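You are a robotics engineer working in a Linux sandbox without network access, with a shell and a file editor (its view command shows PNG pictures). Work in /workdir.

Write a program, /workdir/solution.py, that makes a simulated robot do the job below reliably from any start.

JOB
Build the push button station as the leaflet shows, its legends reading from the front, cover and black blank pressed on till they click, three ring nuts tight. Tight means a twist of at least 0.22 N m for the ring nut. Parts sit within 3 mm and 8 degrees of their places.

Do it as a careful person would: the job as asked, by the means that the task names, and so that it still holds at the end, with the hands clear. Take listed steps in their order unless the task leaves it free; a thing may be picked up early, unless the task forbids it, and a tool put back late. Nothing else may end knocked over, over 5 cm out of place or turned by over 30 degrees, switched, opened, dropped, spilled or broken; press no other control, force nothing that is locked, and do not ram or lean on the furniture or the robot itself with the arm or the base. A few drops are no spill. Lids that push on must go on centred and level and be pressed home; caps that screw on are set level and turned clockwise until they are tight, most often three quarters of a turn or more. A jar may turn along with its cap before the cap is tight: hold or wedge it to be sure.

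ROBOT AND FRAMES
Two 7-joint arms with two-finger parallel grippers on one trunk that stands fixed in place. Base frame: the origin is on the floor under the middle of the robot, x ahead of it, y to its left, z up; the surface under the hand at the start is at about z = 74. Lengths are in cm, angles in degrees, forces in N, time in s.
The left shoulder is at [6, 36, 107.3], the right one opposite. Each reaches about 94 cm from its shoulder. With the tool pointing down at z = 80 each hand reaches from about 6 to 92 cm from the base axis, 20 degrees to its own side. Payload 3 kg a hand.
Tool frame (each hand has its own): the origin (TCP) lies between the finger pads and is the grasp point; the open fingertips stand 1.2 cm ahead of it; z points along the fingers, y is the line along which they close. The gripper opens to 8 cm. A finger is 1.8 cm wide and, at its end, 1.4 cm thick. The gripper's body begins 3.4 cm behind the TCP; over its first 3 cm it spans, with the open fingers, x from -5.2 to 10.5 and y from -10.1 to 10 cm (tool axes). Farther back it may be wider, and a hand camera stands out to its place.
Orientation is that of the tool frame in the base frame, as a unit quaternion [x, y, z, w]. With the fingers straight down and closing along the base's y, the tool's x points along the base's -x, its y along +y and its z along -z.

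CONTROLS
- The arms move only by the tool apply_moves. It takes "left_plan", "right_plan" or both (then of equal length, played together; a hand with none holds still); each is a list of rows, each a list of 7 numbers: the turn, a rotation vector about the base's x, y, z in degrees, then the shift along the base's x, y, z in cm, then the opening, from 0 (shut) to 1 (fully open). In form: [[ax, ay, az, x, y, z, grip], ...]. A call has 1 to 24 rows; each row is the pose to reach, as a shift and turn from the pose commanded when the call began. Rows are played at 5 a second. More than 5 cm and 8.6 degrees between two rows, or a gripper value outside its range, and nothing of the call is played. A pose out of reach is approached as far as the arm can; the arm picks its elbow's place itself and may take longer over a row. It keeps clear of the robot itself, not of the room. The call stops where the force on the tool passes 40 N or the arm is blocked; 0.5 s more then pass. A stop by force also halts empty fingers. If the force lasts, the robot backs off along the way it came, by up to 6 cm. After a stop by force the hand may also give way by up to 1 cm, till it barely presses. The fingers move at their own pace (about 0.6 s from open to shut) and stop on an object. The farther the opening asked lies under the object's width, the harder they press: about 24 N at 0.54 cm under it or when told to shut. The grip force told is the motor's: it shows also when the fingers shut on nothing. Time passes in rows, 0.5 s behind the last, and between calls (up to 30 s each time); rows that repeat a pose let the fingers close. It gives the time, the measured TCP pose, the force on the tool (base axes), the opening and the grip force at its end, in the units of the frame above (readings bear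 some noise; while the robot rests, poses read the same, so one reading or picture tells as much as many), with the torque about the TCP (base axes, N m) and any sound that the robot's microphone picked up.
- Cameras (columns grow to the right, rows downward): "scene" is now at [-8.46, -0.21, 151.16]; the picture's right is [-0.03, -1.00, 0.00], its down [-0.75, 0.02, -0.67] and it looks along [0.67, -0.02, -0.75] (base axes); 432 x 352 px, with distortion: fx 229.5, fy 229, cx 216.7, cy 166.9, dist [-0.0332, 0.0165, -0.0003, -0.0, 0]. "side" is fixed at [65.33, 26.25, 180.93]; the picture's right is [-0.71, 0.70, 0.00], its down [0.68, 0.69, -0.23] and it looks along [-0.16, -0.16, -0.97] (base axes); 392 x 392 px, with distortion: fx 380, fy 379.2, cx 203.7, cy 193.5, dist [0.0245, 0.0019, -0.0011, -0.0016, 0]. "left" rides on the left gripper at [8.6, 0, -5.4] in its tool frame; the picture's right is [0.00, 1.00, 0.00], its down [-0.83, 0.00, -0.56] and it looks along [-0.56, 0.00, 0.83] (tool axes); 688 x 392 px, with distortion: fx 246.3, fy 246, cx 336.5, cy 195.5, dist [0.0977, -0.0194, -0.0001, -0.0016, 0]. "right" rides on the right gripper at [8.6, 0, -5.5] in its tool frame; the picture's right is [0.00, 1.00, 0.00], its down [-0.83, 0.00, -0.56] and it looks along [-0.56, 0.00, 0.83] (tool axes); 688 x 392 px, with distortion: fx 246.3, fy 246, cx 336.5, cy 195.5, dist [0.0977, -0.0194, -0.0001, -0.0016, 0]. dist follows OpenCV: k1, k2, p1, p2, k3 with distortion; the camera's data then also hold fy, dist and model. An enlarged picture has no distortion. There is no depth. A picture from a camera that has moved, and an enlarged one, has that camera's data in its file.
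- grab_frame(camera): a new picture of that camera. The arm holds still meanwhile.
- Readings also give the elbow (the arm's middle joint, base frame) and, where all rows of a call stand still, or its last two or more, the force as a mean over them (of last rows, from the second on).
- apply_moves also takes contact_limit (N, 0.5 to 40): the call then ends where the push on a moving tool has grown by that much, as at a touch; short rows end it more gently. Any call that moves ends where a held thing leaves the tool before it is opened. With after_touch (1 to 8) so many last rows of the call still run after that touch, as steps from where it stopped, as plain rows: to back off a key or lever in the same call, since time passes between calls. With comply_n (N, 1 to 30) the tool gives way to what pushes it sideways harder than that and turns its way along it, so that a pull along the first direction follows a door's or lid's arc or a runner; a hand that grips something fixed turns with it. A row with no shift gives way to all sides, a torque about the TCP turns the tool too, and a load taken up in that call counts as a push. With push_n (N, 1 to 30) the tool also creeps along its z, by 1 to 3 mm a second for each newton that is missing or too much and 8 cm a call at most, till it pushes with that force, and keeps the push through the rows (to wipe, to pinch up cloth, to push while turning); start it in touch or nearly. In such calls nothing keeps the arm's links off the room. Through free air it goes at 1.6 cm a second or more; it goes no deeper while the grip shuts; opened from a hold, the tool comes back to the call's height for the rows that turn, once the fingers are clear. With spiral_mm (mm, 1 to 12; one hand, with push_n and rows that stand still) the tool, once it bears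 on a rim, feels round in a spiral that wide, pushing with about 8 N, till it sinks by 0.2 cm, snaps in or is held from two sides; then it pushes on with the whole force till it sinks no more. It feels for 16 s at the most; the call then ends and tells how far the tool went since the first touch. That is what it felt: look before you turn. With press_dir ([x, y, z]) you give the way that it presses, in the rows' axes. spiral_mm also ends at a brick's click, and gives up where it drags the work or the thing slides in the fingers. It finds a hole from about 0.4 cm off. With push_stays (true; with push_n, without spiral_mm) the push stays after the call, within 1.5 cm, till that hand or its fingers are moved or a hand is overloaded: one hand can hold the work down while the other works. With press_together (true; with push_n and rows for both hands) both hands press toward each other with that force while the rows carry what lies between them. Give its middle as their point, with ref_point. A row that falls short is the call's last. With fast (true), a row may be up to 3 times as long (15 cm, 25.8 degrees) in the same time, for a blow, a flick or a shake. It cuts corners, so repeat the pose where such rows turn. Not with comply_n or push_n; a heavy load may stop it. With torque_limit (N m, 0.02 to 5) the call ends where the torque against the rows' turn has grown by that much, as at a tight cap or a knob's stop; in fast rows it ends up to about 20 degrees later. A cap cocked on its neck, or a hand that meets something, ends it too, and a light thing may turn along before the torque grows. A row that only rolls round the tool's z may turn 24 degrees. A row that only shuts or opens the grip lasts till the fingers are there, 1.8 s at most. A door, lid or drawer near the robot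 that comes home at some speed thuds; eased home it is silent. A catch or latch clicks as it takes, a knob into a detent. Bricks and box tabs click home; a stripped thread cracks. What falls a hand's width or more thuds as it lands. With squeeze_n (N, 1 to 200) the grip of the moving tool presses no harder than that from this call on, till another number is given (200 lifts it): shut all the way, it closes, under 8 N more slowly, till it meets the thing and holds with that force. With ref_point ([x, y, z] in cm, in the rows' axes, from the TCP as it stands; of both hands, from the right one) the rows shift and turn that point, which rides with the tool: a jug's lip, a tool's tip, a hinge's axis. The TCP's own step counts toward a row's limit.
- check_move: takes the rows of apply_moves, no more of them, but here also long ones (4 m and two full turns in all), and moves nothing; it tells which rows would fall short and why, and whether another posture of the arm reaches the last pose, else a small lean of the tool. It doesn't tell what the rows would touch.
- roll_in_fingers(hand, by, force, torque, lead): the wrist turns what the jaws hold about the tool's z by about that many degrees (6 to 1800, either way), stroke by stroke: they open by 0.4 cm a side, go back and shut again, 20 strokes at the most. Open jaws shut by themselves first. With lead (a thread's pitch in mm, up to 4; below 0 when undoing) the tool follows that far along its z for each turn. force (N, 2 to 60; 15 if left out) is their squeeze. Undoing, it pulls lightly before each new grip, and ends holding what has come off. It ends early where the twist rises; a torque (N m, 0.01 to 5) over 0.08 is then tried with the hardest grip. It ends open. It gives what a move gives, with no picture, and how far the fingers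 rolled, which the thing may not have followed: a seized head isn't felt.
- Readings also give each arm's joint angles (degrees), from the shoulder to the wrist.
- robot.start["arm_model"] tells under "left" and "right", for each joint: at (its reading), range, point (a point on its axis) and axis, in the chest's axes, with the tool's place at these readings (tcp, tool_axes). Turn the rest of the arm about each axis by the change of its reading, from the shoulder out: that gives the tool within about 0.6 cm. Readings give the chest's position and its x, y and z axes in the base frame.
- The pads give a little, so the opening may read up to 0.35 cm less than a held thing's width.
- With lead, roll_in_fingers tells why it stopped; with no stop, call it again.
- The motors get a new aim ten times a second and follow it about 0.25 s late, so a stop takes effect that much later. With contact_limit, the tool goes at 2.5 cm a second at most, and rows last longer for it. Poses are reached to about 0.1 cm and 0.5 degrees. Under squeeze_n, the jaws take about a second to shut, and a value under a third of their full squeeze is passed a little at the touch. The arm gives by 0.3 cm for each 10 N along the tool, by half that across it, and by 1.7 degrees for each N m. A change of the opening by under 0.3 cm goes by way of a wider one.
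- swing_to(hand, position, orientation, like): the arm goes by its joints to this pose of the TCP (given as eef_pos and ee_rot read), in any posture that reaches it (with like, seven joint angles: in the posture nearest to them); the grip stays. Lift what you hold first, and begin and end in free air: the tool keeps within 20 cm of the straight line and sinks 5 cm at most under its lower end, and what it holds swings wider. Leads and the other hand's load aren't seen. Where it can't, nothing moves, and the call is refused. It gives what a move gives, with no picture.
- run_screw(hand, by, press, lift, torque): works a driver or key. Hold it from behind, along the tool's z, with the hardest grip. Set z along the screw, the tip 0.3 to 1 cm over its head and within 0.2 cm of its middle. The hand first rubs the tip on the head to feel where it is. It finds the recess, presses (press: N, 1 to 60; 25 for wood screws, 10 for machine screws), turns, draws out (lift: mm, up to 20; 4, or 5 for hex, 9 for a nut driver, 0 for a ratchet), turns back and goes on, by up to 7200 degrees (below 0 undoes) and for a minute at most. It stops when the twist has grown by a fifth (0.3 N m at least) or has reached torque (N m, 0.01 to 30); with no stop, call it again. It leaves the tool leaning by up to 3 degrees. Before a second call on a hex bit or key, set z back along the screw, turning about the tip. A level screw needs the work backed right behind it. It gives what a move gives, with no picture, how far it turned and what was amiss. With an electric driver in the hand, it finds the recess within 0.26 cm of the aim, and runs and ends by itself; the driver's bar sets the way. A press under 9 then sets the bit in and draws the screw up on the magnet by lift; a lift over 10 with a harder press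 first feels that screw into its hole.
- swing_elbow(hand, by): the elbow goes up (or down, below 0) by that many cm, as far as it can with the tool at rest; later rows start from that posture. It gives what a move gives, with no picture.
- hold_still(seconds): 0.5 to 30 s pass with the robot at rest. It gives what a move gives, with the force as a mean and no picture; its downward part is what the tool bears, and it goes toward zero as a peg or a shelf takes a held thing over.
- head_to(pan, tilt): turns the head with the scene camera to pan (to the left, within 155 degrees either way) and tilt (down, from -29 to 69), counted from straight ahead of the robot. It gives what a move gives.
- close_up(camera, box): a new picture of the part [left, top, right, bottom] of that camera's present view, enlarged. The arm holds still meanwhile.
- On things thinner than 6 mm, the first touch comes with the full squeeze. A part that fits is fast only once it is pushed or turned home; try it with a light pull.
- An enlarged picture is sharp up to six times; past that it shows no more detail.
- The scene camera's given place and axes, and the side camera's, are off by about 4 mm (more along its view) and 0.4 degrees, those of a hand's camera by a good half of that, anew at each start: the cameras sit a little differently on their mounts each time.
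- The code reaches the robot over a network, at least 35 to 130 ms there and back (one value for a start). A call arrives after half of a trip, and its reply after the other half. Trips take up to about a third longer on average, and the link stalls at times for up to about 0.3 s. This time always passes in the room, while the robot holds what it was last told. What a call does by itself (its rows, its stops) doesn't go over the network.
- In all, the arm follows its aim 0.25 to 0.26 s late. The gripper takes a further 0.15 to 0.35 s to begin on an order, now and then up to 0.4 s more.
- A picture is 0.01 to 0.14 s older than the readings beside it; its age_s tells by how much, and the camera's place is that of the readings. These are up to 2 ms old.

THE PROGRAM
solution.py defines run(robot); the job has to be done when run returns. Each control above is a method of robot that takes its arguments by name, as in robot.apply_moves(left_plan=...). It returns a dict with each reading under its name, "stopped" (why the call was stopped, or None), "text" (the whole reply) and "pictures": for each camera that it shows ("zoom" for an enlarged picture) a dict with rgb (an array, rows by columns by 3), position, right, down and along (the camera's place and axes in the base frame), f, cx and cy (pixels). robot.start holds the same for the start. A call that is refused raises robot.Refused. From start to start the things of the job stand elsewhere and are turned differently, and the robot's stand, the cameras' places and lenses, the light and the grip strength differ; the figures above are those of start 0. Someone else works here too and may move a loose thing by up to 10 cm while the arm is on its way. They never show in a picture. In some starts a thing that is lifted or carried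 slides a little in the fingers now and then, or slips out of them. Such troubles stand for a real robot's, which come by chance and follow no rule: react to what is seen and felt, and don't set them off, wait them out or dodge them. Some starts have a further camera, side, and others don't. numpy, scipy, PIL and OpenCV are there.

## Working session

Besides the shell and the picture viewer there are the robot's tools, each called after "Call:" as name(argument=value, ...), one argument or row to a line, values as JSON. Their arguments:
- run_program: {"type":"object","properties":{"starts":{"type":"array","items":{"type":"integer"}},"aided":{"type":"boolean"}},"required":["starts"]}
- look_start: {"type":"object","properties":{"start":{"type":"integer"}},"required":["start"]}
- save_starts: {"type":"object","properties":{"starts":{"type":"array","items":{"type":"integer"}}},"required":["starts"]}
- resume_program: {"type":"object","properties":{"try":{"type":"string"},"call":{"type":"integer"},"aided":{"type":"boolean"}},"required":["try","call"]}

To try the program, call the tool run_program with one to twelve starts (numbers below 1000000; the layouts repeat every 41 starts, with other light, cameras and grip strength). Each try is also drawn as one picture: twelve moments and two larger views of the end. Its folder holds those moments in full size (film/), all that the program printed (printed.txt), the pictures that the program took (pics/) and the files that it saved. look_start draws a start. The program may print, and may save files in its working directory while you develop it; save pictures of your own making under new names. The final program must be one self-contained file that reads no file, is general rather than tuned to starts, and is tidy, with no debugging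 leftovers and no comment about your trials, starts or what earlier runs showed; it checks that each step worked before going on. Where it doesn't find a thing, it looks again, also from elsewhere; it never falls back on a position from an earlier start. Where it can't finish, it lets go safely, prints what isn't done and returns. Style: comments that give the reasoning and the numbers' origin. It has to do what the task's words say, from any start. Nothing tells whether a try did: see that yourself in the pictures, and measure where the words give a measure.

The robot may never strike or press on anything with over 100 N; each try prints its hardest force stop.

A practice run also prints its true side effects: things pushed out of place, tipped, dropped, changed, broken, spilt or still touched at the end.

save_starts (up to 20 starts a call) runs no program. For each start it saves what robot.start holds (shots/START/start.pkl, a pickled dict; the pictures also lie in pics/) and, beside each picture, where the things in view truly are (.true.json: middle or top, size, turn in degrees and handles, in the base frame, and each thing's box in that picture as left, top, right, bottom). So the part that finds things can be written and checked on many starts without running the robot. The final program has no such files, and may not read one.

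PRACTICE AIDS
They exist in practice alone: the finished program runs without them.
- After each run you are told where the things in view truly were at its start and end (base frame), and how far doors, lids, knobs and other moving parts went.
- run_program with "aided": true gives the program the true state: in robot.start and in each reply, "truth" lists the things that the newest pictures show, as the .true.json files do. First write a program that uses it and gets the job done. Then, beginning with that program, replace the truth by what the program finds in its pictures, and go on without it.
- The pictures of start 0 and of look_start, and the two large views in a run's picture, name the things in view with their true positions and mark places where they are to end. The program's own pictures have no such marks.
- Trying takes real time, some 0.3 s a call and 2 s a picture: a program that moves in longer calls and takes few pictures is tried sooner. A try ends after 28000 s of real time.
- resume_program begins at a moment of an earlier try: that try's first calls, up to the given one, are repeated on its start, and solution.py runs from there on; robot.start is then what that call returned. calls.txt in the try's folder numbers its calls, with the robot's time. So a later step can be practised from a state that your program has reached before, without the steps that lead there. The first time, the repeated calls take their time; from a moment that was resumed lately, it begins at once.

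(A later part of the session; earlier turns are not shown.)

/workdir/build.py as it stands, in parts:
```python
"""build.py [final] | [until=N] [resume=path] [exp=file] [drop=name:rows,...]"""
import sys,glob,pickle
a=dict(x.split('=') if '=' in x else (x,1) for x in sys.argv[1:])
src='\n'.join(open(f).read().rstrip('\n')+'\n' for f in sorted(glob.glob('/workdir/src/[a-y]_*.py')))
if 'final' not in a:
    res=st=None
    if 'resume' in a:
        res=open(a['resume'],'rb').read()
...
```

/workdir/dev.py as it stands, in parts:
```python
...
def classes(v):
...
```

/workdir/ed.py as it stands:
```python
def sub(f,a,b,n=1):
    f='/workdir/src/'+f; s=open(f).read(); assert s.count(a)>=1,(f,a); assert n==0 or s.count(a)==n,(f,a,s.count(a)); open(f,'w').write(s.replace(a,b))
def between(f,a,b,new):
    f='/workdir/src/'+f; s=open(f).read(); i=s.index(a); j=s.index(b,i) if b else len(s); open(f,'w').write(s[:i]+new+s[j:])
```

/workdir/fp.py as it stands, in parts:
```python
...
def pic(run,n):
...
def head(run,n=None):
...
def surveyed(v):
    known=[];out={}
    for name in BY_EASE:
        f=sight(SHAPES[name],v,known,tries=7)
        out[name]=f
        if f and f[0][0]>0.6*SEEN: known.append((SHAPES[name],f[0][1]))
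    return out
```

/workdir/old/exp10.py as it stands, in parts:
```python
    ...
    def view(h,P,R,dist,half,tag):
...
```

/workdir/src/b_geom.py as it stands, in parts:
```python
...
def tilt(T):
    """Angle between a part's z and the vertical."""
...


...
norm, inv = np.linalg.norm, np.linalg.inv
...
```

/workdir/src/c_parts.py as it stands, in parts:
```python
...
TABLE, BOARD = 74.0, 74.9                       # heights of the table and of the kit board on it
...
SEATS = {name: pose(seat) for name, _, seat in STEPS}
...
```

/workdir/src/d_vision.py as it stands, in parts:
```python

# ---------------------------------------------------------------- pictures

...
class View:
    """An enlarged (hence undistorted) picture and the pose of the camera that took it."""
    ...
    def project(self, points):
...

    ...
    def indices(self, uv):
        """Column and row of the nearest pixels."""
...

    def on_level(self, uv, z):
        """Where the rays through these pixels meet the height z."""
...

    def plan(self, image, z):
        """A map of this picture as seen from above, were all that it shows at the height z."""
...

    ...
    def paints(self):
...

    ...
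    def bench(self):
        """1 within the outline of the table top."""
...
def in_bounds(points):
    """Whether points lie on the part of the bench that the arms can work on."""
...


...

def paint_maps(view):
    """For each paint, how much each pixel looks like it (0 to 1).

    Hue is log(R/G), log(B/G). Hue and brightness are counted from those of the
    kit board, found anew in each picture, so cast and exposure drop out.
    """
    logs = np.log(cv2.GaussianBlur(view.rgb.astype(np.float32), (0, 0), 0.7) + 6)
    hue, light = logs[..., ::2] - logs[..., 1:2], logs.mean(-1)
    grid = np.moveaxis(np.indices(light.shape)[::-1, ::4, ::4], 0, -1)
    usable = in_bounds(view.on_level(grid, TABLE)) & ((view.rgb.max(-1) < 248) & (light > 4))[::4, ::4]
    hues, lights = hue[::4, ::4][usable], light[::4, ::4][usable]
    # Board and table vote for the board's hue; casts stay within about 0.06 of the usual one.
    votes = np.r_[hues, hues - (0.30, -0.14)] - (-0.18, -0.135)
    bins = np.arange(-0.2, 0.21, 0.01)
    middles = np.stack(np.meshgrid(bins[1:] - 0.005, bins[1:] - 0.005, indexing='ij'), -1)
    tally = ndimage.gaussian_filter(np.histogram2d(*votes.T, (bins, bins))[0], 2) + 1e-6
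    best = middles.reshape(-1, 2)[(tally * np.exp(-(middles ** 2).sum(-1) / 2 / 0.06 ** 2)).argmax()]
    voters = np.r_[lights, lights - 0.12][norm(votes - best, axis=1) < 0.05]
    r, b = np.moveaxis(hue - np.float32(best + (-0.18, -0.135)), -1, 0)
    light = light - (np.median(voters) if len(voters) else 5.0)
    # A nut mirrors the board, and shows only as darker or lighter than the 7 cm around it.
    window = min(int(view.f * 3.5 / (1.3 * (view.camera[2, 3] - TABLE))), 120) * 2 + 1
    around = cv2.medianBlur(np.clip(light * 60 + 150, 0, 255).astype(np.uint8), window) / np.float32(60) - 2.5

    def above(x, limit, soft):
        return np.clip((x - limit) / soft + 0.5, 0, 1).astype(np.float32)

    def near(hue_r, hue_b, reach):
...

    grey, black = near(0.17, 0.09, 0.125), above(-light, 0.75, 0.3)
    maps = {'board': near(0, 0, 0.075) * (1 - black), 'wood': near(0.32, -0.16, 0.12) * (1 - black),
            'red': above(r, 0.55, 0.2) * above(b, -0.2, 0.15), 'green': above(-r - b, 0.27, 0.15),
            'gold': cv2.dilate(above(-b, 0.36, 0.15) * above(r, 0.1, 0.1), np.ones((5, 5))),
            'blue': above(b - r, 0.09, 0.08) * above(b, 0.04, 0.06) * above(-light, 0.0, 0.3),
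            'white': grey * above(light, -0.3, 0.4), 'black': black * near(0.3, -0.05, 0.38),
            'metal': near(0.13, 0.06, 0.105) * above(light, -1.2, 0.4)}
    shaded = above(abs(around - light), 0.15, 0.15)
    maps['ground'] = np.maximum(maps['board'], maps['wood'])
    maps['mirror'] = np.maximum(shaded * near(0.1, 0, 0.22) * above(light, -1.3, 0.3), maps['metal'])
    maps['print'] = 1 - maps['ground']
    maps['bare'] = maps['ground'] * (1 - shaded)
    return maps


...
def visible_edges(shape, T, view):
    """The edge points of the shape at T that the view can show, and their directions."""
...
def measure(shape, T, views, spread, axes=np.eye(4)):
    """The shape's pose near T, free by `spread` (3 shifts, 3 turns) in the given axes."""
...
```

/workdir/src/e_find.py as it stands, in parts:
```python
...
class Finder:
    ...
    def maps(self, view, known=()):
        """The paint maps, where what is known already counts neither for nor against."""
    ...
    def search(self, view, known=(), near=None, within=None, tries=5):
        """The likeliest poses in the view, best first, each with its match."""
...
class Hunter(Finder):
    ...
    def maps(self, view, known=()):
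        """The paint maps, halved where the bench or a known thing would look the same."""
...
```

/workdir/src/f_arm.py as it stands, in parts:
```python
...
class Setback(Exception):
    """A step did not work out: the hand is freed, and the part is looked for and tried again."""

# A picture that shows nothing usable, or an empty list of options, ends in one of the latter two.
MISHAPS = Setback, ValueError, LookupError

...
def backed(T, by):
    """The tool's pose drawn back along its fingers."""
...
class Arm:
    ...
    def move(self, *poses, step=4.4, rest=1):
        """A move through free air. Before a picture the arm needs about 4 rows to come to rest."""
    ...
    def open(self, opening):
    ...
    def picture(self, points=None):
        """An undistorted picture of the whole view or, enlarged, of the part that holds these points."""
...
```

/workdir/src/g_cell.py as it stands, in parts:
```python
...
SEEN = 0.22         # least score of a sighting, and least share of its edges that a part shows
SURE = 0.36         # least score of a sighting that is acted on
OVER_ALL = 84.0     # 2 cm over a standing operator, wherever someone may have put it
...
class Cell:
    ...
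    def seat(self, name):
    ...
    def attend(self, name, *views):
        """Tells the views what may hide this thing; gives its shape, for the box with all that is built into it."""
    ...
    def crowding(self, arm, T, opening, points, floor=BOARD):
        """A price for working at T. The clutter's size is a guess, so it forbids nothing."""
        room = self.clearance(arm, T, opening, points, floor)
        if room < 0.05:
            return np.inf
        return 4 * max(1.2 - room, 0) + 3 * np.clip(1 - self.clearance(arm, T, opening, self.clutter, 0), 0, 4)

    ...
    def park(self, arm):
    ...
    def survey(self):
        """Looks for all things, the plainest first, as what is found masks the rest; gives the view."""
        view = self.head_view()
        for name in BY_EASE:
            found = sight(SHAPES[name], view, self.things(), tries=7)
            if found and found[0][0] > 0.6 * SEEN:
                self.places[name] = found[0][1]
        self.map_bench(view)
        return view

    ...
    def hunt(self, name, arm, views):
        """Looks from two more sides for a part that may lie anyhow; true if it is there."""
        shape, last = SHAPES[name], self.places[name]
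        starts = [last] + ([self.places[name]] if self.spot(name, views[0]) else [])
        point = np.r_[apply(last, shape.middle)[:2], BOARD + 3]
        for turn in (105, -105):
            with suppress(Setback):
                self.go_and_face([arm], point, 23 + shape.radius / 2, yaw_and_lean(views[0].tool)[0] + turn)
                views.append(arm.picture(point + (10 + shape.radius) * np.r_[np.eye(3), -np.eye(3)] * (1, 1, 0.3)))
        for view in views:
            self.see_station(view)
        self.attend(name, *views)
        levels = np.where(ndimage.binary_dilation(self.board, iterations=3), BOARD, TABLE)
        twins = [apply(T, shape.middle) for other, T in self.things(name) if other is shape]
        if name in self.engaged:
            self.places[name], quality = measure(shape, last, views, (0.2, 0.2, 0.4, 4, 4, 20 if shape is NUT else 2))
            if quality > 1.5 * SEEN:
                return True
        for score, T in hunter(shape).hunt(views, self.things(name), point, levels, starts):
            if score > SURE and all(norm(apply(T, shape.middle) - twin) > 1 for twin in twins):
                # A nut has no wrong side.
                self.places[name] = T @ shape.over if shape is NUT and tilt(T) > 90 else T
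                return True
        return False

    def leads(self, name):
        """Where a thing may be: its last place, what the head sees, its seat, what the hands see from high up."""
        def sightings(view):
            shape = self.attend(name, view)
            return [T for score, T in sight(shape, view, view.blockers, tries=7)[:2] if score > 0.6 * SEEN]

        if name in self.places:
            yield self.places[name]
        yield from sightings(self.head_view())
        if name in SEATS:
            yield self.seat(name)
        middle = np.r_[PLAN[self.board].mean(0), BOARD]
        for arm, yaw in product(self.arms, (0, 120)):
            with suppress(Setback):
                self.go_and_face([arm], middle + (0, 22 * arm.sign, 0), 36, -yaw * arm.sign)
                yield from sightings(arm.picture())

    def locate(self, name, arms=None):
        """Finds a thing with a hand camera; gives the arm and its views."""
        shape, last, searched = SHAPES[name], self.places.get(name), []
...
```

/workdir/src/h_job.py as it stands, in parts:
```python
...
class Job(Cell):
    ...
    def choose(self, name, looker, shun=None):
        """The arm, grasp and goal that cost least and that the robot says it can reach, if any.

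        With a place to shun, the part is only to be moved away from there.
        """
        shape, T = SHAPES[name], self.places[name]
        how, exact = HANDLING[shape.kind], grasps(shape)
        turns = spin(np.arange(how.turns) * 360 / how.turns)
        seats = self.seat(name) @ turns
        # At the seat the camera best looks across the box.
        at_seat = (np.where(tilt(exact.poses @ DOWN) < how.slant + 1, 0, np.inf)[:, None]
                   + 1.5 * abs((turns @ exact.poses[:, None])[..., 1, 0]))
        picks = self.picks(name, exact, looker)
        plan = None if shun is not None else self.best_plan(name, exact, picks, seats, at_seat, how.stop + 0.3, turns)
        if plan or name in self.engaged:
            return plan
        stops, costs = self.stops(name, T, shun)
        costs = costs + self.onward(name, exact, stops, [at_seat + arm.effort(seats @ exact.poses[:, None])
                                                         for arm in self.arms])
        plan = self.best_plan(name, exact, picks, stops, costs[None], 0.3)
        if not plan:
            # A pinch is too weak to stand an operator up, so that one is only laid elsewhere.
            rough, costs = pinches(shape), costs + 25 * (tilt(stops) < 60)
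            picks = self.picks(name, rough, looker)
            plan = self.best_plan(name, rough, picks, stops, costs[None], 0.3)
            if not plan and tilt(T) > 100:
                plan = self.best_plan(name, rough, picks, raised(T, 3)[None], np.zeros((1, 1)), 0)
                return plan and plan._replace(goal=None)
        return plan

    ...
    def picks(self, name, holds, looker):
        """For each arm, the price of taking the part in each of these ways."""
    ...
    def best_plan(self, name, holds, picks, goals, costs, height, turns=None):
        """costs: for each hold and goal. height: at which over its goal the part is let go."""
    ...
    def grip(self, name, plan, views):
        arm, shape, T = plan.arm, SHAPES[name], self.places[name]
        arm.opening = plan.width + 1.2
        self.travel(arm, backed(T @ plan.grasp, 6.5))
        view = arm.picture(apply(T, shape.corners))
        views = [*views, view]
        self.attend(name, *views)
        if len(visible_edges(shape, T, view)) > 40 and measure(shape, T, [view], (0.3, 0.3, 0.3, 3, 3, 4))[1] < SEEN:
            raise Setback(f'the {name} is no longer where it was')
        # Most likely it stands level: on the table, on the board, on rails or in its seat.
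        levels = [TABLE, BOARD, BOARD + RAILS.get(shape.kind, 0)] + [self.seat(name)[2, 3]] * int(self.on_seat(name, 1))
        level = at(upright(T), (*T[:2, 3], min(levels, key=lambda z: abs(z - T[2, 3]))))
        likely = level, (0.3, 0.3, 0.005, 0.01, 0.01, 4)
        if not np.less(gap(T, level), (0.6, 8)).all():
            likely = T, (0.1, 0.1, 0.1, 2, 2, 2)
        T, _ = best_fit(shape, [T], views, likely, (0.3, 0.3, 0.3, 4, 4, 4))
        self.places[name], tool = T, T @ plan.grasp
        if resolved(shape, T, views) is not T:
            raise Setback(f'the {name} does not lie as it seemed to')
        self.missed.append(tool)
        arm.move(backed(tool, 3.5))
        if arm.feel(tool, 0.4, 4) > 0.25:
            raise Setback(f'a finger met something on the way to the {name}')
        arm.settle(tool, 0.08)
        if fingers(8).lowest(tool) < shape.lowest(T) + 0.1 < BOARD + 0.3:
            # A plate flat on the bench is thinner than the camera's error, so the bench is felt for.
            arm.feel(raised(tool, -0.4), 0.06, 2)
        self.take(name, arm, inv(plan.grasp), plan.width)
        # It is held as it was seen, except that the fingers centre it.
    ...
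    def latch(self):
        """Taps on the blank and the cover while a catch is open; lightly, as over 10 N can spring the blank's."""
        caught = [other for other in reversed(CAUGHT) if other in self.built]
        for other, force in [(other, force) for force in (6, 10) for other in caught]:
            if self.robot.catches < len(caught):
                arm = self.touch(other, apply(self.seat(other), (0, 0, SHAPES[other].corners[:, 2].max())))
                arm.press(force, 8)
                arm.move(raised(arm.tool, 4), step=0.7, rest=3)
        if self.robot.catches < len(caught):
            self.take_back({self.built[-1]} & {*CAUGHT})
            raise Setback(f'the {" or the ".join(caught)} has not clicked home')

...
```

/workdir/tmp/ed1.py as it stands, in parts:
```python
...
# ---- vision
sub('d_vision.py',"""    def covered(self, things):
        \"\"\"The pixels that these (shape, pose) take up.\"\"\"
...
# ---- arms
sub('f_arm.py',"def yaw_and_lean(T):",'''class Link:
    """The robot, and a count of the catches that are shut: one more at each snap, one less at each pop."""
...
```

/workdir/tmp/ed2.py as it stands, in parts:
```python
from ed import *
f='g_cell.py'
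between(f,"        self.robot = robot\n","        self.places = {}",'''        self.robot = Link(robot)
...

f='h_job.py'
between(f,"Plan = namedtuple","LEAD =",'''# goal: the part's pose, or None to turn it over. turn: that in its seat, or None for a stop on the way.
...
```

```bash
cd /workdir && cat > tmp/p.py <<'E'
from ed import *
g='g_cell.py'; h='h_job.py'; d='d_vision.py'
sub(g,'''        """Where a thing may be: its last place, what the head sees, its seat, what the hands see from high up."""''',
'''        """Where a thing may be: its last place, what the head sees, what the hands see from high up, its seat."""''')
sub(g,'''        if name in SEATS:
            yield self.seat(name)
        middle''','''        middle''')
sub(g,'''                yield from sightings(arm.picture())
''','''                yield from sightings(arm.picture())
        if name in self.strayed:
            yield self.seat(name)
''')
sub(g,'''max(1.2 - room, 0) + 3 * np.clip(''','''max(1.2 - room, 0) + 4 * np.clip(''')
sub(h,'''        self.attend(name, *views)
        if len(visible_edges(shape, T, view)) > 40 and measure(shape, T, [view], (0.3, 0.3, 0.3, 3, 3, 4))[1] < SEEN:
            raise Setback(f'the {name} is no longer where it was')''','''        self.attend(name, *views)
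        self.missed.append(T @ plan.grasp)
        if len(visible_edges(shape, T, view)) > 40 and measure(shape, T, [view], (0.3, 0.3, 0.3, 3, 3, 4))[1] < SEEN:
            raise Setback(f'the {name} is hidden, or no longer where it was')''')
sub(h,'''        self.missed.append(tool)
        arm.move(backed(tool, 3.5))''','''        arm.move(backed(tool, 3.5))''')
sub(h,'''        plan = None if shun is not None else self.best_plan(name, exact, picks, seats, at_seat, how.stop + 0.3, turns)
        if plan or name in self.engaged:
            return plan
''','''        if name in self.engaged:
            return self.best_plan(name, exact, picks, seats, at_seat, how.stop + 0.3, turns)
        # A grasp that has failed before, or reaches into the clutter, is worse than a stop on the way.
        fair = min(prices.min() for prices in picks.values()) + 12
        direct = {arm: np.where(prices < fair, prices, np.inf) for arm, prices in picks.items()}
        if shun is None and (plan := self.best_plan(name, exact, direct, seats, at_seat, how.stop + 0.3, turns)):
            return plan
''')
sub(h,'''        for other, force in [(other, force) for force in (6, 10) for other in caught]:
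''','''        for force, other in product((6, 10) if 'blank' in caught else (6, 12, 20), caught):
''')
sub(d,'''    voters = np.r_[lights''','''    # Highlights bleach the table more than the board, so the board alone has the last word, where it is in view.
    for _ in range(3):
        close = norm(votes[:len(hues)] - best, axis=1) < 0.06
        if close.sum() > 0.05 * len(hues):
            best = np.median(votes[:len(hues)][close], axis=0)
    voters = np.r_[lights''')
E
./py tmp/p.py; cat > tmp/c.py <<'E'
from fp import *
import os
for r in sorted(glob.glob('/workdir/runs/039_start*')):
    r=os.path.basename(r); v=head(r); o=surveyed(v)
    print(r[4:],' '.join(f"{k.split()[-1][:3]}{f[0][0]:.2f}" if f else k+'-' for k,f in o.items()))
v=head('039_start24')
g=lambda m: cv2.cvtColor((m*255).astype(np.uint8),cv2.COLOR_GRAY2BGR)
sl=np.s_[330:640,330:1100]
cv2.imwrite('tmp/m.png',np.vstack([np.hstack([v.rgb[sl][...,::-1],g(v.paints['mirror'][sl])]),np.hstack([g(v.paints['board'][sl]),g(v.paints['white'][sl])])]))
E
./py tmp/c.py; ls *.py
```

```text
start20 lea0.65 box0.67 cov0.62 ope0.61 ope0.63 ope0.61 pla0.78 pla0.42 pla0.67 bla0.75 nut0.61 nut0.58 nut0.53
start21 lea0.65 box0.64 cov0.80 ope0.64 ope0.59 ope0.31 pla0.79 pla0.54 pla0.65 bla0.74 nut0.59 nut0.57 nut0.53
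start22 lea0.54 box0.62 cov0.71 ope0.58 ope0.62 ope0.61 pla0.82 pla0.59 pla0.65 bla0.72 nut0.60 nut0.56 nut0.51
start23 lea0.57 box0.60 cov0.67 ope0.50 ope0.53 ope0.59 pla0.80 pla0.57 pla0.65 bla0.72 nut0.57 nut0.56 nut0.55
start24 lea0.60 box0.61 cover- ope0.16 green operator- ope0.56 pla0.60 pla0.58 pla0.58 bla0.73 nut0.56 nut0.56 nut0.54
start25 lea0.61 box0.62 cov0.61 ope0.54 ope0.52 ope0.62 pla0.82 pla0.60 pla0.66 bla0.72 nut0.57 nut0.56 nut0.55
start26 lea0.76 box0.66 cov0.79 ope0.68 ope0.60 ope0.64 pla0.83 pla0.66 pla0.68 bla0.72 nut0.61 nut0.57 nut0.57
start27 lea0.55 box0.60 cov0.71 ope0.49 ope0.58 ope0.61 pla0.76 pla0.61 pla0.62 bla0.72 nut0.55 nut0.51 nut0.49
start28 lea0.52 box0.60 cov0.76 ope0.64 ope0.58 ope0.66 pla0.80 pla0.35 pla0.64 bla0.73 nut0.58 nut0.55 nut0.54
start29 lea0.68 box0.60 cov0.79 ope0.62 ope0.62 ope0.55 pla0.84 pla0.59 pla0.68 bla0.69 nut0.56 nut0.54 nut0.53
build.py
dbg.py
dev.py
ed.py
fp.py
mock.py
mont.py
pics.py
pl.py
reg.py
show.py
slides.py
slips.py
solution.py
t.py
tq.py
tq2.py
tr.py
tune.py
vis.py
zp.py
```

View /workdir/tmp/m.png

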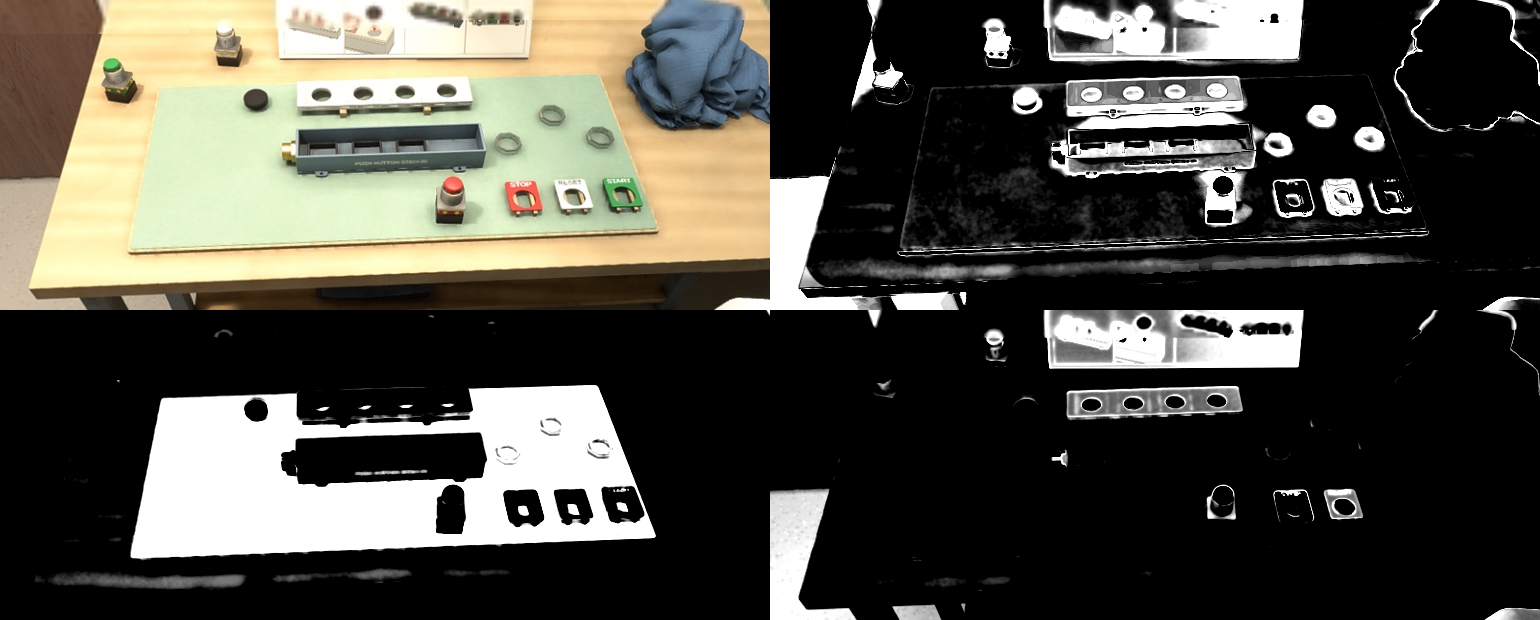

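```bash
cd /workdir && cat reg.py | head -40; cat > tmp/p.py <<'E'
from ed import *
d='d_vision.py'
sub(d,'''    logs = np.log(cv2.GaussianBlur(view.rgb.astype(np.float32), (0, 0), 0.7) + 6)
''','''    rgb = cv2.GaussianBlur(view.rgb.astype(np.float32), (0, 0), 0.7)
    logs = np.log(rgb + 6)
''')
sub(d,'''    shaded = above(abs(around''','''    # A channel that is clipped has lost its share in the hue: first the table's red, then all of what is white.
    clipped = above(rgb, 238, 16)
    maps['wood'] = np.maximum(maps['wood'], clipped[..., 0] * near(np.maximum(r, 0.1), -0.16, 0.1))
    maps['white'] = np.maximum(maps['white'], clipped.min(-1))
    shaded = above(abs(around''')
E
./py tmp/p.py; cat > tmp/c.py <<'E'
from fp import *
import os
rows=[]
for r,gain in (('039_start24',1),('039_start24',1.08),('039_start24',1.16),('039_start28',1.2),('039_start28',1.3),('039_start27',1.3),('039_start26',1.4)):
    v=head(r); v=View(dict(rgb=np.clip(v.rgb*float(gain),0,255).astype(np.uint8),f=v.f,cx=v.centre[0],cy=v.centre[1],position=v.camera[:3,3],right=v.camera[:3,0],down=v.camera[:3,1],along=v.camera[:3,2])); o=surveyed(v)
    print(r[4:],gain,' '.join(f"{k.split()[-1][:3]}{f[0][0]:.2f}" if f else k+'-' for k,f in o.items()))
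    sl=np.s_[330:700,280:1100]; rows.append(np.hstack([v.rgb[sl][...,::-1],(classes(v)*(.5+.5*v.bench[...,None])).astype(np.uint8)[sl]]))
cv2.imwrite('tmp/m.png',cv2.resize(np.vstack([rows[k] for k in (0,2,4,6)]),None,fx=.75,fy=.75,interpolation=cv2.INTER_AREA))
E
./py tmp/c.py
```

```text
"""reg.py run... : replays the first survey of these runs and compares with the layout's truth"""
from dev import *
import json,re,os
from multiprocessing import Pool
def key(n): return {'ring nut':'nut','black hole blank':'blank','station box':'box','station cover':'cover'}.get(n,n.replace(' button','').replace(' legend',''))
def truth(s):
    TT={}
    for f in glob.glob(f'shots/{s%41}/pics/*.true.json'):
        j=json.load(open(f)); j=j if isinstance(j,list) else j.get('things',j)
        for t in j: TT[(key(t['name']),tuple(t['centre']))]=t
    return TT
def one(r):
    s=int(re.search(r'start(\d+)',r)[1]); TT=truth(s)
    if not TT: return r+' no truth'
    v=views_of(fits(r)[1])[0] if os.path.exists(f'runs/{r}/fits.pkl') else survey_of(load(r))
    known=[]; out=''; t0=time.time(); low=9; fp=0
    for n in BY_EASE:
        f=sight(SHAPES[n],v,known,tries=7); k=n if 'nut' not in n else 'nut'
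        ds=[min([norm(np.array(t[1][:2])-apply(T,SHAPES[n].middle)[:2]) for t in TT if t[0]==k] or [0]) for m,T in f]
        fp=max([fp]+[m for (m,T),d in zip(f,ds) if d>4])
        if not f: out+=f'{n}: NONE; '; continue
        m,T=f[0]
        if m>.6*SEEN: known.append((SHAPES[n],T))
        if ds[0]>2.2 or m<.3: out+=f'{n}: {m:.2f} d{ds[0]:.1f}; '
        elif n in('box','red plate','green plate','white plate') and abs(heading(T))>10: out+=f'{n}: h{heading(T):.0f}; '
    return f'{r} {time.time()-t0:.0f}s fp{fp:.2f} '+out
if __name__=='__main__':
    rs=sorted({os.path.basename(d) for a in sys.argv[1:] for d in glob.glob(f'runs/{a}*')})
    with Pool(min(os.cpu_count(),8)) as p:
        for o in p.imap(one,rs): print(o)
start24 1 lea0.72 box0.61 cov0.60 ope0.50 ope0.64 ope0.56 pla0.71 pla0.58 pla0.58 bla0.73 nut0.57 nut0.55 nut0.54
start24 1.08 lea0.71 box0.60 cov0.60 ope0.49 ope0.62 ope0.59 pla0.75 pla0.60 pla0.56 bla0.55 nut0.57 nut0.56 nut0.55
start24 1.16 lea0.64 box- cov0.10 ope0.13 green operator- red operator- pla0.18 pla0.60 pla0.48 bla0.23 nut0.57 nut0.56 nut0.56
start28 1.2 lea0.50 box0.60 cov0.71 ope0.65 ope0.56 ope0.62 pla0.77 pla0.34 pla0.57 bla0.73 nut0.55 nut0.59 nut0.01
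start28 1.3 lea0.16 box- cov0.33 ope0.23 green operator- red operator- pla0.16 pla0.08 pla0.35 bla0.19 nut0.10 nut0.10 nut0.10
start27 1.3 lea0.55 box0.60 cov0.70 ope0.47 ope0.57 ope0.60 pla0.60 pla0.60 pla0.54 bla0.73 nut0.55 nut0.07 nut0.07
start26 1.4 lea0.69 box0.66 cov0.76 ope0.68 ope0.60 ope0.60 pla0.75 pla0.66 pla0.59 bla0.73 nut0.09 nut0.09 nut0.09
```

View /workdir/tmp/m.png

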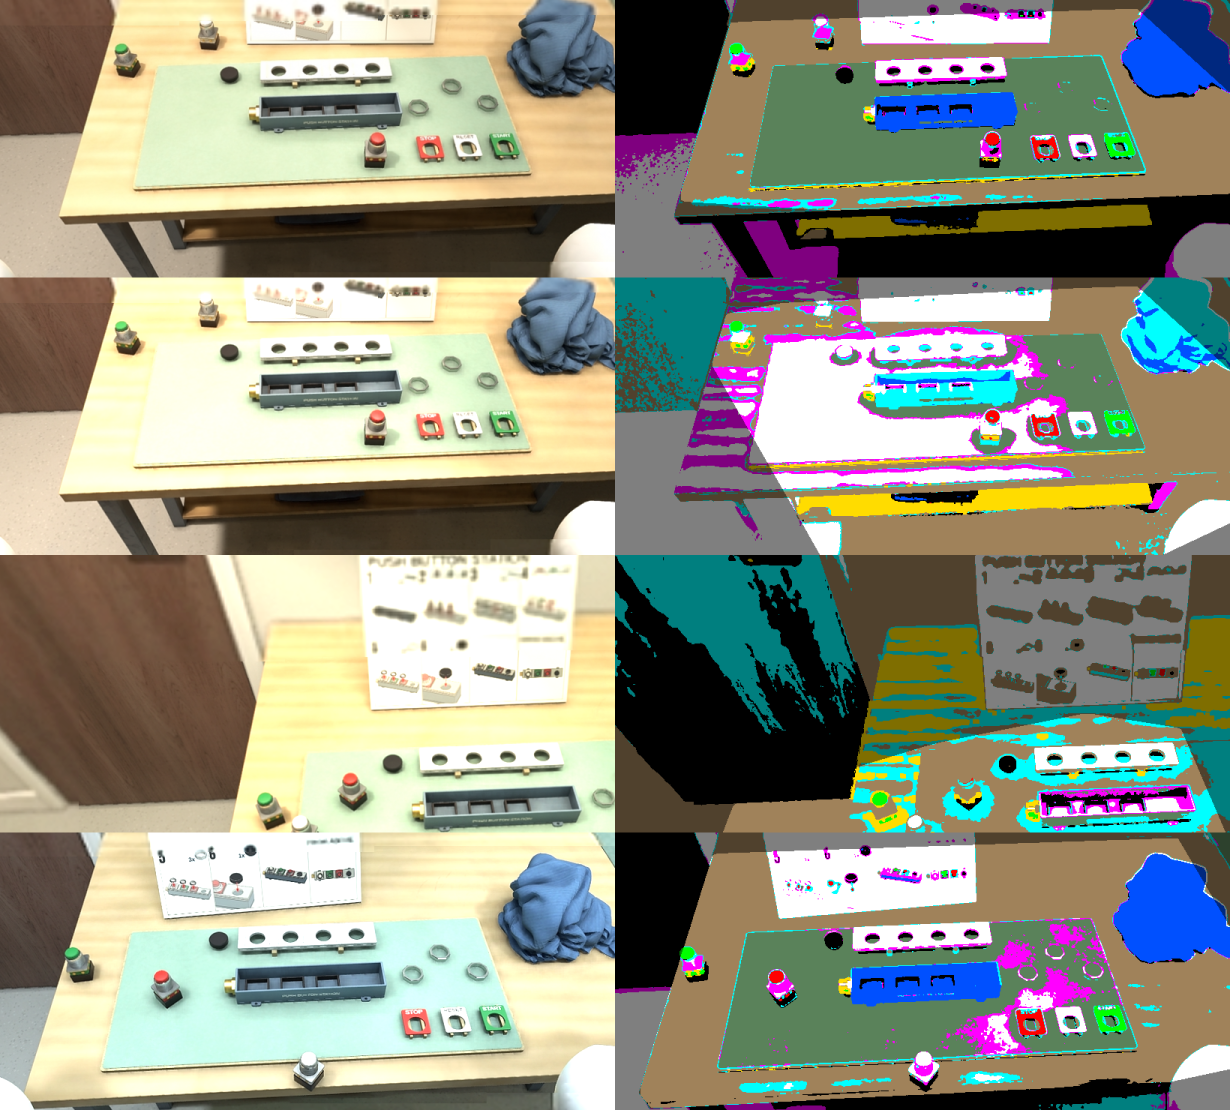

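```bash
cd /workdir && cat > tmp/c.py <<'E'
from fp import *
import os,re
from multiprocessing import Pool
seen={}
for d in sorted(glob.glob('/workdir/runs/0[1-9]*_start*')):
    s=int(re.search(r'start(\d+)',d)[1])
    if len(glob.glob(d+'/pics/*_zoom.json'))>4: seen[s]=os.path.basename(d)
def one(r):
    try:
        n=int(sorted(glob.glob(f'/workdir/runs/{r}/pics/*_zoom.json'))[0].split('/')[-1][:3]); v=View(pic(r,n))
        if v.camera[2,3]<140: return None
        m=ndimage.binary_opening(v.paints['board']*v.bench>.5,iterations=2); m&=in_bounds(v.on_level(np.moveaxis(np.indices(m.shape)[::-1],0,-1),TABLE))
        return r,int(np.percentile(v.rgb[...,1][m],90)),int(v.rgb.mean()),int(np.median(v.rgb))
    except Exception as e: return None
with Pool(2) as p: o=[x for x in p.map(one,list(seen.values())) if x]
o.sort(key=lambda x:-x[1]); print(len(o),o[:10],o[-4:]); print(np.percentile([x[1] for x in o],[5,25,50,75,95]), np.percentile([x[2] for x in o],[0,5,25,50,75,95,100]))
E
./py tmp/c.py
```

```text
70 [('039_start24', 255, 147, 149), ('036_start99', 252, 159, 173), ('026_start9', 245, 145, 152), ('031_start14', 240, 138, 138), ('034_start86', 233, 152, 163), ('035_start95', 228, 142, 149), ('026_start0', 224, 134, 135), ('036_start123', 224, 137, 148), ('039_start28', 223, 134, 141), ('035_start89', 222, 126, 125)] [('038_start134', 179, 108, 113), ('026_start3', 177, 118, 126), ('035_start85', 170, 109, 113), ('035_start91', 150, 97, 101)]
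[179.45 192.   201.5  214.75 236.85] [ 97.  111.8 121.  128.  135.  145.  159. ]
```

```bash
cd /workdir && cat > tmp/exp.py <<'E'
def _run(robot):
    job = Job(robot)
    for arm in job.arms: job.park(arm)
    ims = []
    for t in (52, 44, 38, 32):
        job.robot.head_to(pan=-3, tilt=t); job.robot.hold_still(seconds=0.5)
        size = robot.start['pictures']['scene']['rgb'].shape[1::-1]
        v = View(job.robot.close_up(camera='scene', box=[0., 0., float(size[0]), float(size[1])])['pictures']['zoom'])
        m = ndimage.binary_opening(v.paints['board'] * v.bench > .5, iterations=2) & in_bounds(v.on_level(np.moveaxis(np.indices(v.rgb.shape[:2])[::-1], 0, -1), TABLE))
        print(t, v.camera[:3, 3], np.percentile(v.rgb[..., 1][m], (50, 90)), round(v.rgb.mean()), v.project([(25, 0, 74)]), v.rgb.shape)
        ims.append(v.rgb[..., ::-1])
    cv2.imwrite('tilts.png', np.hstack(ims))
E
python3 build.py exp=tmp/exp.py
```

```text
2273 lines
```

Call:
run_program(
  starts=[24,99,91],
  aided=true,
)

```text
start 24: the program ran to its end; ended at 17 s after 14 calls; force stops 0; side effects: none; picture: runs/040_start24/film.png
truly, at the start (base frame, cm): white button operator middle [81.9, 17.1, 77.4], turned -8.0 degrees; white legend plate middle [49.0, -33.0, 75.9], turned -90.0 degrees; green button operator middle [74.0, 33.7, 77.4], turned 75.0 degrees; green legend plate middle [49.0, -40.0, 75.9], turned -90.0 degrees; red button operator middle [47.2, -15.4, 78.3], turned 175.0 degrees; red legend plate middle [49.0, -26.0, 75.9], turned -90.0 degrees; station cover middle [69.8, -8.0, 76.5], turned -90.0 degrees; ring nut middle [59.4, -25.8, 75.4], turned 48.0 degrees; ring nut middle [65.0, -33.7, 75.4], turned -90.0 degrees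; ring nut middle [60.0, -39.9, 75.4], turned -90.0 degrees; black hole blank middle [70.0, 12.0, 75.7], turned -90.0 degrees; station box middle [58.0, -7.0, 76.8], turned -90.0 degrees; green kit board middle [59.0, -8.0, 75.0], turned -90.0 degrees; leaflet middle [90.0, -12.5, 87.3], turned -92.0 degrees
truly, at the end (base frame, cm): white button operator middle [81.9, 17.1, 77.4], turned -8.0 degrees; white legend plate middle [49.0, -33.0, 75.9], turned -90.0 degrees; green button operator middle [74.0, 33.7, 77.4], turned 75.0 degrees; green legend plate middle [49.0, -40.0, 75.9], turned -90.0 degrees; red button operator middle [47.2, -15.4, 78.3], turned 175.0 degrees; red legend plate middle [49.0, -26.0, 75.9], turned -90.0 degrees; station cover middle [69.8, -8.0, 76.5], turned -90.0 degrees; ring nut middle [59.4, -25.8, 75.4], turned 48.0 degrees; ring nut middle [65.0, -33.7, 75.4], turned -90.0 degrees; ring nut middle [60.0, -39.9, 75.4], turned -90.0 degrees; black hole blank middle [70.0, 12.0, 75.7], turned -90.0 degrees
52 [ -8.83  -0.4  150.64] [250. 255.] 148 [[210.87 218.77]] (349, 432, 3)
44 [ -8.12  -0.43 151.75] [248. 255.] 149 [[210.63 254.86]] (349, 432, 3)
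38 [ -7.68  -0.46 152.66] [246. 253.] 150 [[210.32 285.14]] (349, 432, 3)
32 [ -7.35  -0.47 153.59] [247. 254.] 149 [[209.94 318.83]] (349, 432, 3)
t 17.3 wall 8

start 99: the program ran to its end; ended at 18 s after 14 calls; force stops 0; side effects: none; picture: runs/040_start99/film.png
truly, at the start (base frame, cm): white button operator middle [35.2, 31.8, 78.3], turned 10.0 degrees; white legend plate middle [34.0, -28.0, 75.9], turned -90.0 degrees; green button operator middle [26.5, 17.9, 78.0], turned 129.0 degrees; green legend plate middle [34.0, -35.0, 75.9], turned -90.0 degrees; red button operator middle [34.7, 22.9, 78.3], turned 34.0 degrees; red legend plate middle [34.0, -21.0, 75.9], turned -90.0 degrees; station cover middle [54.8, -3.0, 76.5], turned -90.0 degrees; ring nut middle [46.9, -21.0, 75.4], turned -6.0 degrees; ring nut middle [50.0, -28.7, 75.4], turned -90.0 degrees; ring nut middle [45.0, -34.9, 75.4], turned -90.0 degrees; black hole blank middle [53.4, 14.3, 75.7], turned 163.0 degrees; leaflet middle [77.7, 2.1, 87.3], turned -99.0 degrees; green kit board middle [44.0, -3.0, 75.0], turned -90.0 degrees; station box middle [43.0, -2.0, 76.8], turned -90.0 degrees; blue work shirt middle [56.7, -52.7, 78.4]
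truly, at the end (base frame, cm): white button operator middle [35.2, 31.8, 78.3], turned 10.0 degrees; white legend plate middle [34.0, -28.0, 75.9], turned -90.0 degrees; green button operator middle [26.5, 17.9, 78.0], turned 129.0 degrees; green legend plate middle [34.0, -35.0, 75.9], turned -90.0 degrees; red button operator middle [34.7, 22.9, 78.3], turned 34.0 degrees; red legend plate middle [34.0, -21.0, 75.9], turned -90.0 degrees; station cover middle [54.8, -3.0, 76.5], turned -90.0 degrees; ring nut middle [46.9, -21.0, 75.4], turned -6.0 degrees; ring nut middle [50.0, -28.7, 75.4], turned -90.0 degrees; ring nut middle [45.0, -34.9, 75.4], turned -90.0 degrees; black hole blank middle [53.4, 14.3, 75.7], turned 163.0 degrees; blue work shirt middle [56.7, -52.7, 78.4]; orange relay middle [51.9, -82.2, 77.7], turned -90.0 degrees; blue topped relay middle [51.9, -88.8, 77.7], turned -90.0 degrees; grey timer middle [58.5, -82.2, 77.9], turned -90.0 degrees
52 [ -8.83  -0.38 150.65] [227. 253.] 160 [[212.07 208.88]] (349, 432, 3)
44 [ -8.12  -0.42 151.76] [224. 250.] 162 [[211.87 238.01]] (349, 432, 3)
38 [ -7.69  -0.44 152.64] [221. 247.] 162 [[211.65 262.03]] (349, 432, 3)
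32 [ -7.35  -0.46 153.59] [222. 247.] 163 [[211.32 289.78]] (349, 432, 3)
t 17.6 wall 8

start 91: the program ran to its end; ended at 18 s after 14 calls; force stops 0; side effects: none; picture: runs/040_start91/film.png
truly, at the start (base frame, cm): white button operator middle [32.2, -18.1, 78.3], turned 85.0 degrees; white legend plate middle [34.0, -43.0, 75.9], turned -90.0 degrees; green button operator middle [65.4, 14.6, 75.9], turned -123.0 degrees; green legend plate middle [34.0, -50.0, 75.9], turned -90.0 degrees; red button operator middle [35.5, 14.1, 78.3], turned 166.0 degrees; red legend plate middle [34.0, -36.0, 75.9], turned -90.0 degrees; station cover middle [54.8, -18.0, 76.5], turned -90.0 degrees; ring nut middle [45.0, -37.5, 75.4], turned -90.0 degrees; ring nut middle [50.0, -43.7, 75.4], turned -90.0 degrees; ring nut middle [45.0, -49.9, 75.4], turned -90.0 degrees; black hole blank middle [55.0, 2.0, 75.7], turned -90.0 degrees; leaflet middle [74.0, -31.0, 87.3], turned -93.0 degrees; station box middle [43.0, -17.0, 76.8], turned -90.0 degrees; green kit board middle [44.0, -18.0, 75.0], turned -90.0 degrees; blue work shirt middle [56.7, -67.7, 78.4]
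truly, at the end (base frame, cm): white button operator middle [32.2, -18.1, 78.3], turned 85.0 degrees; white legend plate middle [34.0, -43.0, 75.9], turned -90.0 degrees; green button operator middle [65.4, 14.6, 75.9], turned -123.0 degrees; green legend plate middle [34.0, -50.0, 75.9], turned -90.0 degrees; red button operator middle [35.5, 14.1, 78.3], turned 166.0 degrees; red legend plate middle [34.0, -36.0, 75.9], turned -90.0 degrees; station cover middle [54.8, -18.0, 76.5], turned -90.0 degrees; ring nut middle [45.0, -37.5, 75.4], turned -90.0 degrees; ring nut middle [50.0, -43.7, 75.4], turned -90.0 degrees; ring nut middle [45.0, -49.9, 75.4], turned -90.0 degrees; black hole blank middle [55.0, 2.0, 75.7], turned -90.0 degrees; blue work shirt middle [56.7, -67.7, 78.4]
52 [ -8.82  -0.39 150.66] [135. 150.] 98 [[211.49 213.9 ]] (349, 432, 3)
44 [ -8.12  -0.43 151.76] [135. 150.] 101 [[211.27 245.82]] (349, 432, 3)
38 [ -7.68  -0.45 152.66] [135. 150.] 101 [[211.01 272.97]] (349, 432, 3)
32 [ -7.35  -0.47 153.59] [135. 149.] 102 [[210.64 303.14]] (349, 432, 3)
t 18.1 wall 8
```

```bash
cd /workdir && cat > tmp/c.py <<'E'
from fp import *
import os,re
from multiprocessing import Pool
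seen={}
for d in sorted(glob.glob('/workdir/runs/0[1-3]*_start*')):
    s=int(re.search(r'start(\d+)',d)[1])
    if len(glob.glob(d+'/pics/*_zoom.json'))>8: seen[s]=os.path.basename(d)
def one(r):
    v=head(r); o=surveyed(v)
    bad=' '.join(f"{k}:{f[0][0]:.2f}" if f else k+':none' for k,f in o.items() if not f or f[0][0]<.3)
    return r,bad,np.mean([f[0][0] if f else 0 for f in o.values()])
with Pool(2) as p: o=p.map(one,list(seen.values()))
print(len(o),np.mean([x[2] for x in o]))
for x in o:
    if x[1]: print(x[0],x[1])
E
timeout 560 ./py tmp/c.py
```

```text
70 0.6335828065247598
026_start9 green plate:0.16
031_start58 green operator:0.09
035_start91 green plate:0.16
039_start23 leaflet:0.23
```

```bash
cd /workdir && cat > tmp/c.py <<'E'
from fp import *
import dev
new=paint_maps
src=open('/workdir/old/src_v6/d_vision.py').read(); a=src.index('def paint_maps'); b=src.index('# ------',a)
ims=[]
for tag in ('new','old'):
    if tag=='old': exec(src[a:b],dev.__dict__)
    for r,k in (('026_start9','green plate'),('031_start58','green operator'),('035_start91','green plate'),('039_start23','leaflet')):
        v=head(r); o=surveyed(v); print(tag,r,k,[(round(float(s),2),T[:3,3].round().tolist(),round(float(tilt(T)))) for s,T in o[k][:3]])
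        if tag=='new': ims.append(cv2.resize(np.hstack([v.rgb[...,::-1],classes(v)])[250:-330],(1400,280),interpolation=cv2.INTER_AREA))
cv2.imwrite('tmp/m.png',np.vstack(ims))
E
./py tmp/c.py
```

```text
new 026_start9 green plate [(0.16, [37.0, -51.0, 76.0], 0)]
new 031_start58 green operator [(0.09, [29.0, 18.0, 75.0], 21)]
new 035_start91 green plate [(0.16, [36.0, -50.0, 76.0], 0)]
new 039_start23 leaflet [(0.23, [96.0, -5.0, 87.0], 63), (0.2, [94.0, -5.0, 87.0], 63), (0.2, [94.0, -6.0, 87.0], 63)]
old 026_start9 green plate [(0.16, [37.0, -51.0, 76.0], 0)]
old 031_start58 green operator [(0.63, [28.0, 17.0, 75.0], 18)]
old 035_start91 green plate [(0.26, [34.0, -50.0, 76.0], 0)]
old 039_start23 leaflet [(0.58, [97.0, -6.0, 87.0], 63), (0.25, [100.0, -12.0, 87.0], 63), (0.24, [95.0, -1.0, 87.0], 63)]
```

View /workdir/tmp/m.png

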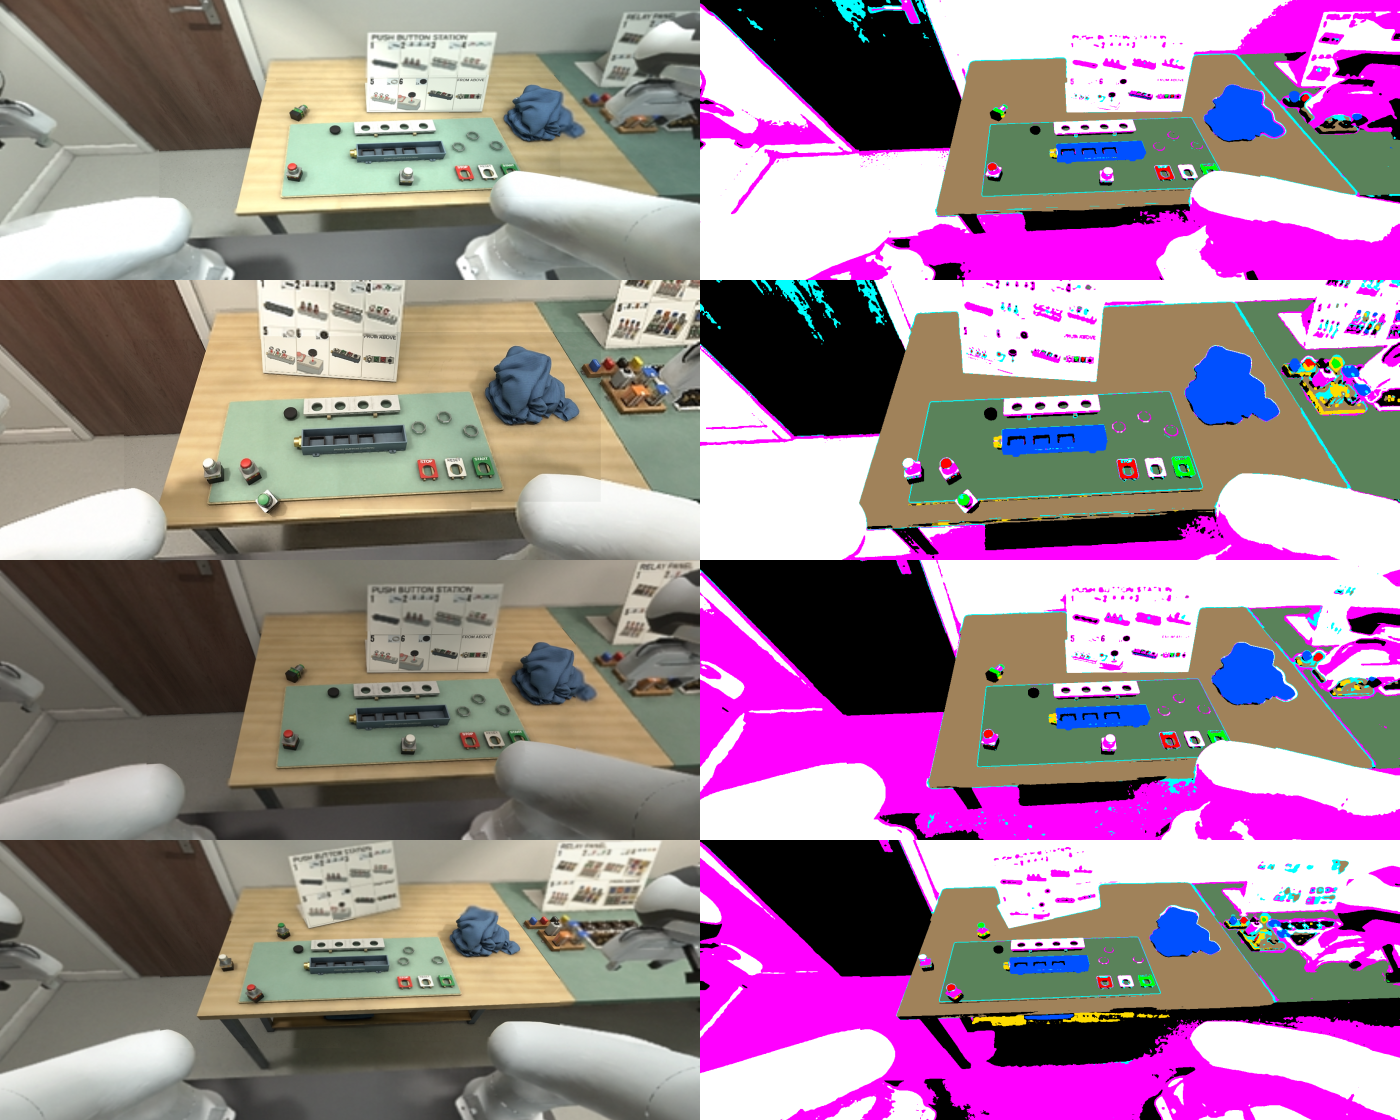

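```bash
cd /workdir && cat > tmp/p.py <<'E'
from ed import *
g='g_cell.py'
sub(g,"0.6 * SEEN","FAINT",0)
sub(g,'''SURE = 0.36 ''','''FAINT = 0.07        # least score of a sighting from afar that is worth a closer look
SURE = 0.36 ''')
sub('f_arm.py','''# A picture that shows nothing usable, or an empty list of options, ends in one of the latter two.
MISHAPS = Setback, ValueError, LookupError''','''# A picture that shows nothing usable, or an empty list of options, ends in one of the latter three.
MISHAPS = Setback, ValueError, LookupError, cv2.error''')
E
./py tmp/p.py; sed -i 's/0.6\*SEEN/FAINT/' fp.py; grep -n FAINT src/*.py; python3 build.py
```

```text
src/g_cell.py:6:FAINT = 0.07        # least score of a sighting from afar that is worth a closer look
src/g_cell.py:191:            if found and found[0][0] > FAINT:
src/g_cell.py:280:            return [T for score, T in sight(shape, view, view.blockers, tries=7)[:2] if score > FAINT]
2261 lines
```

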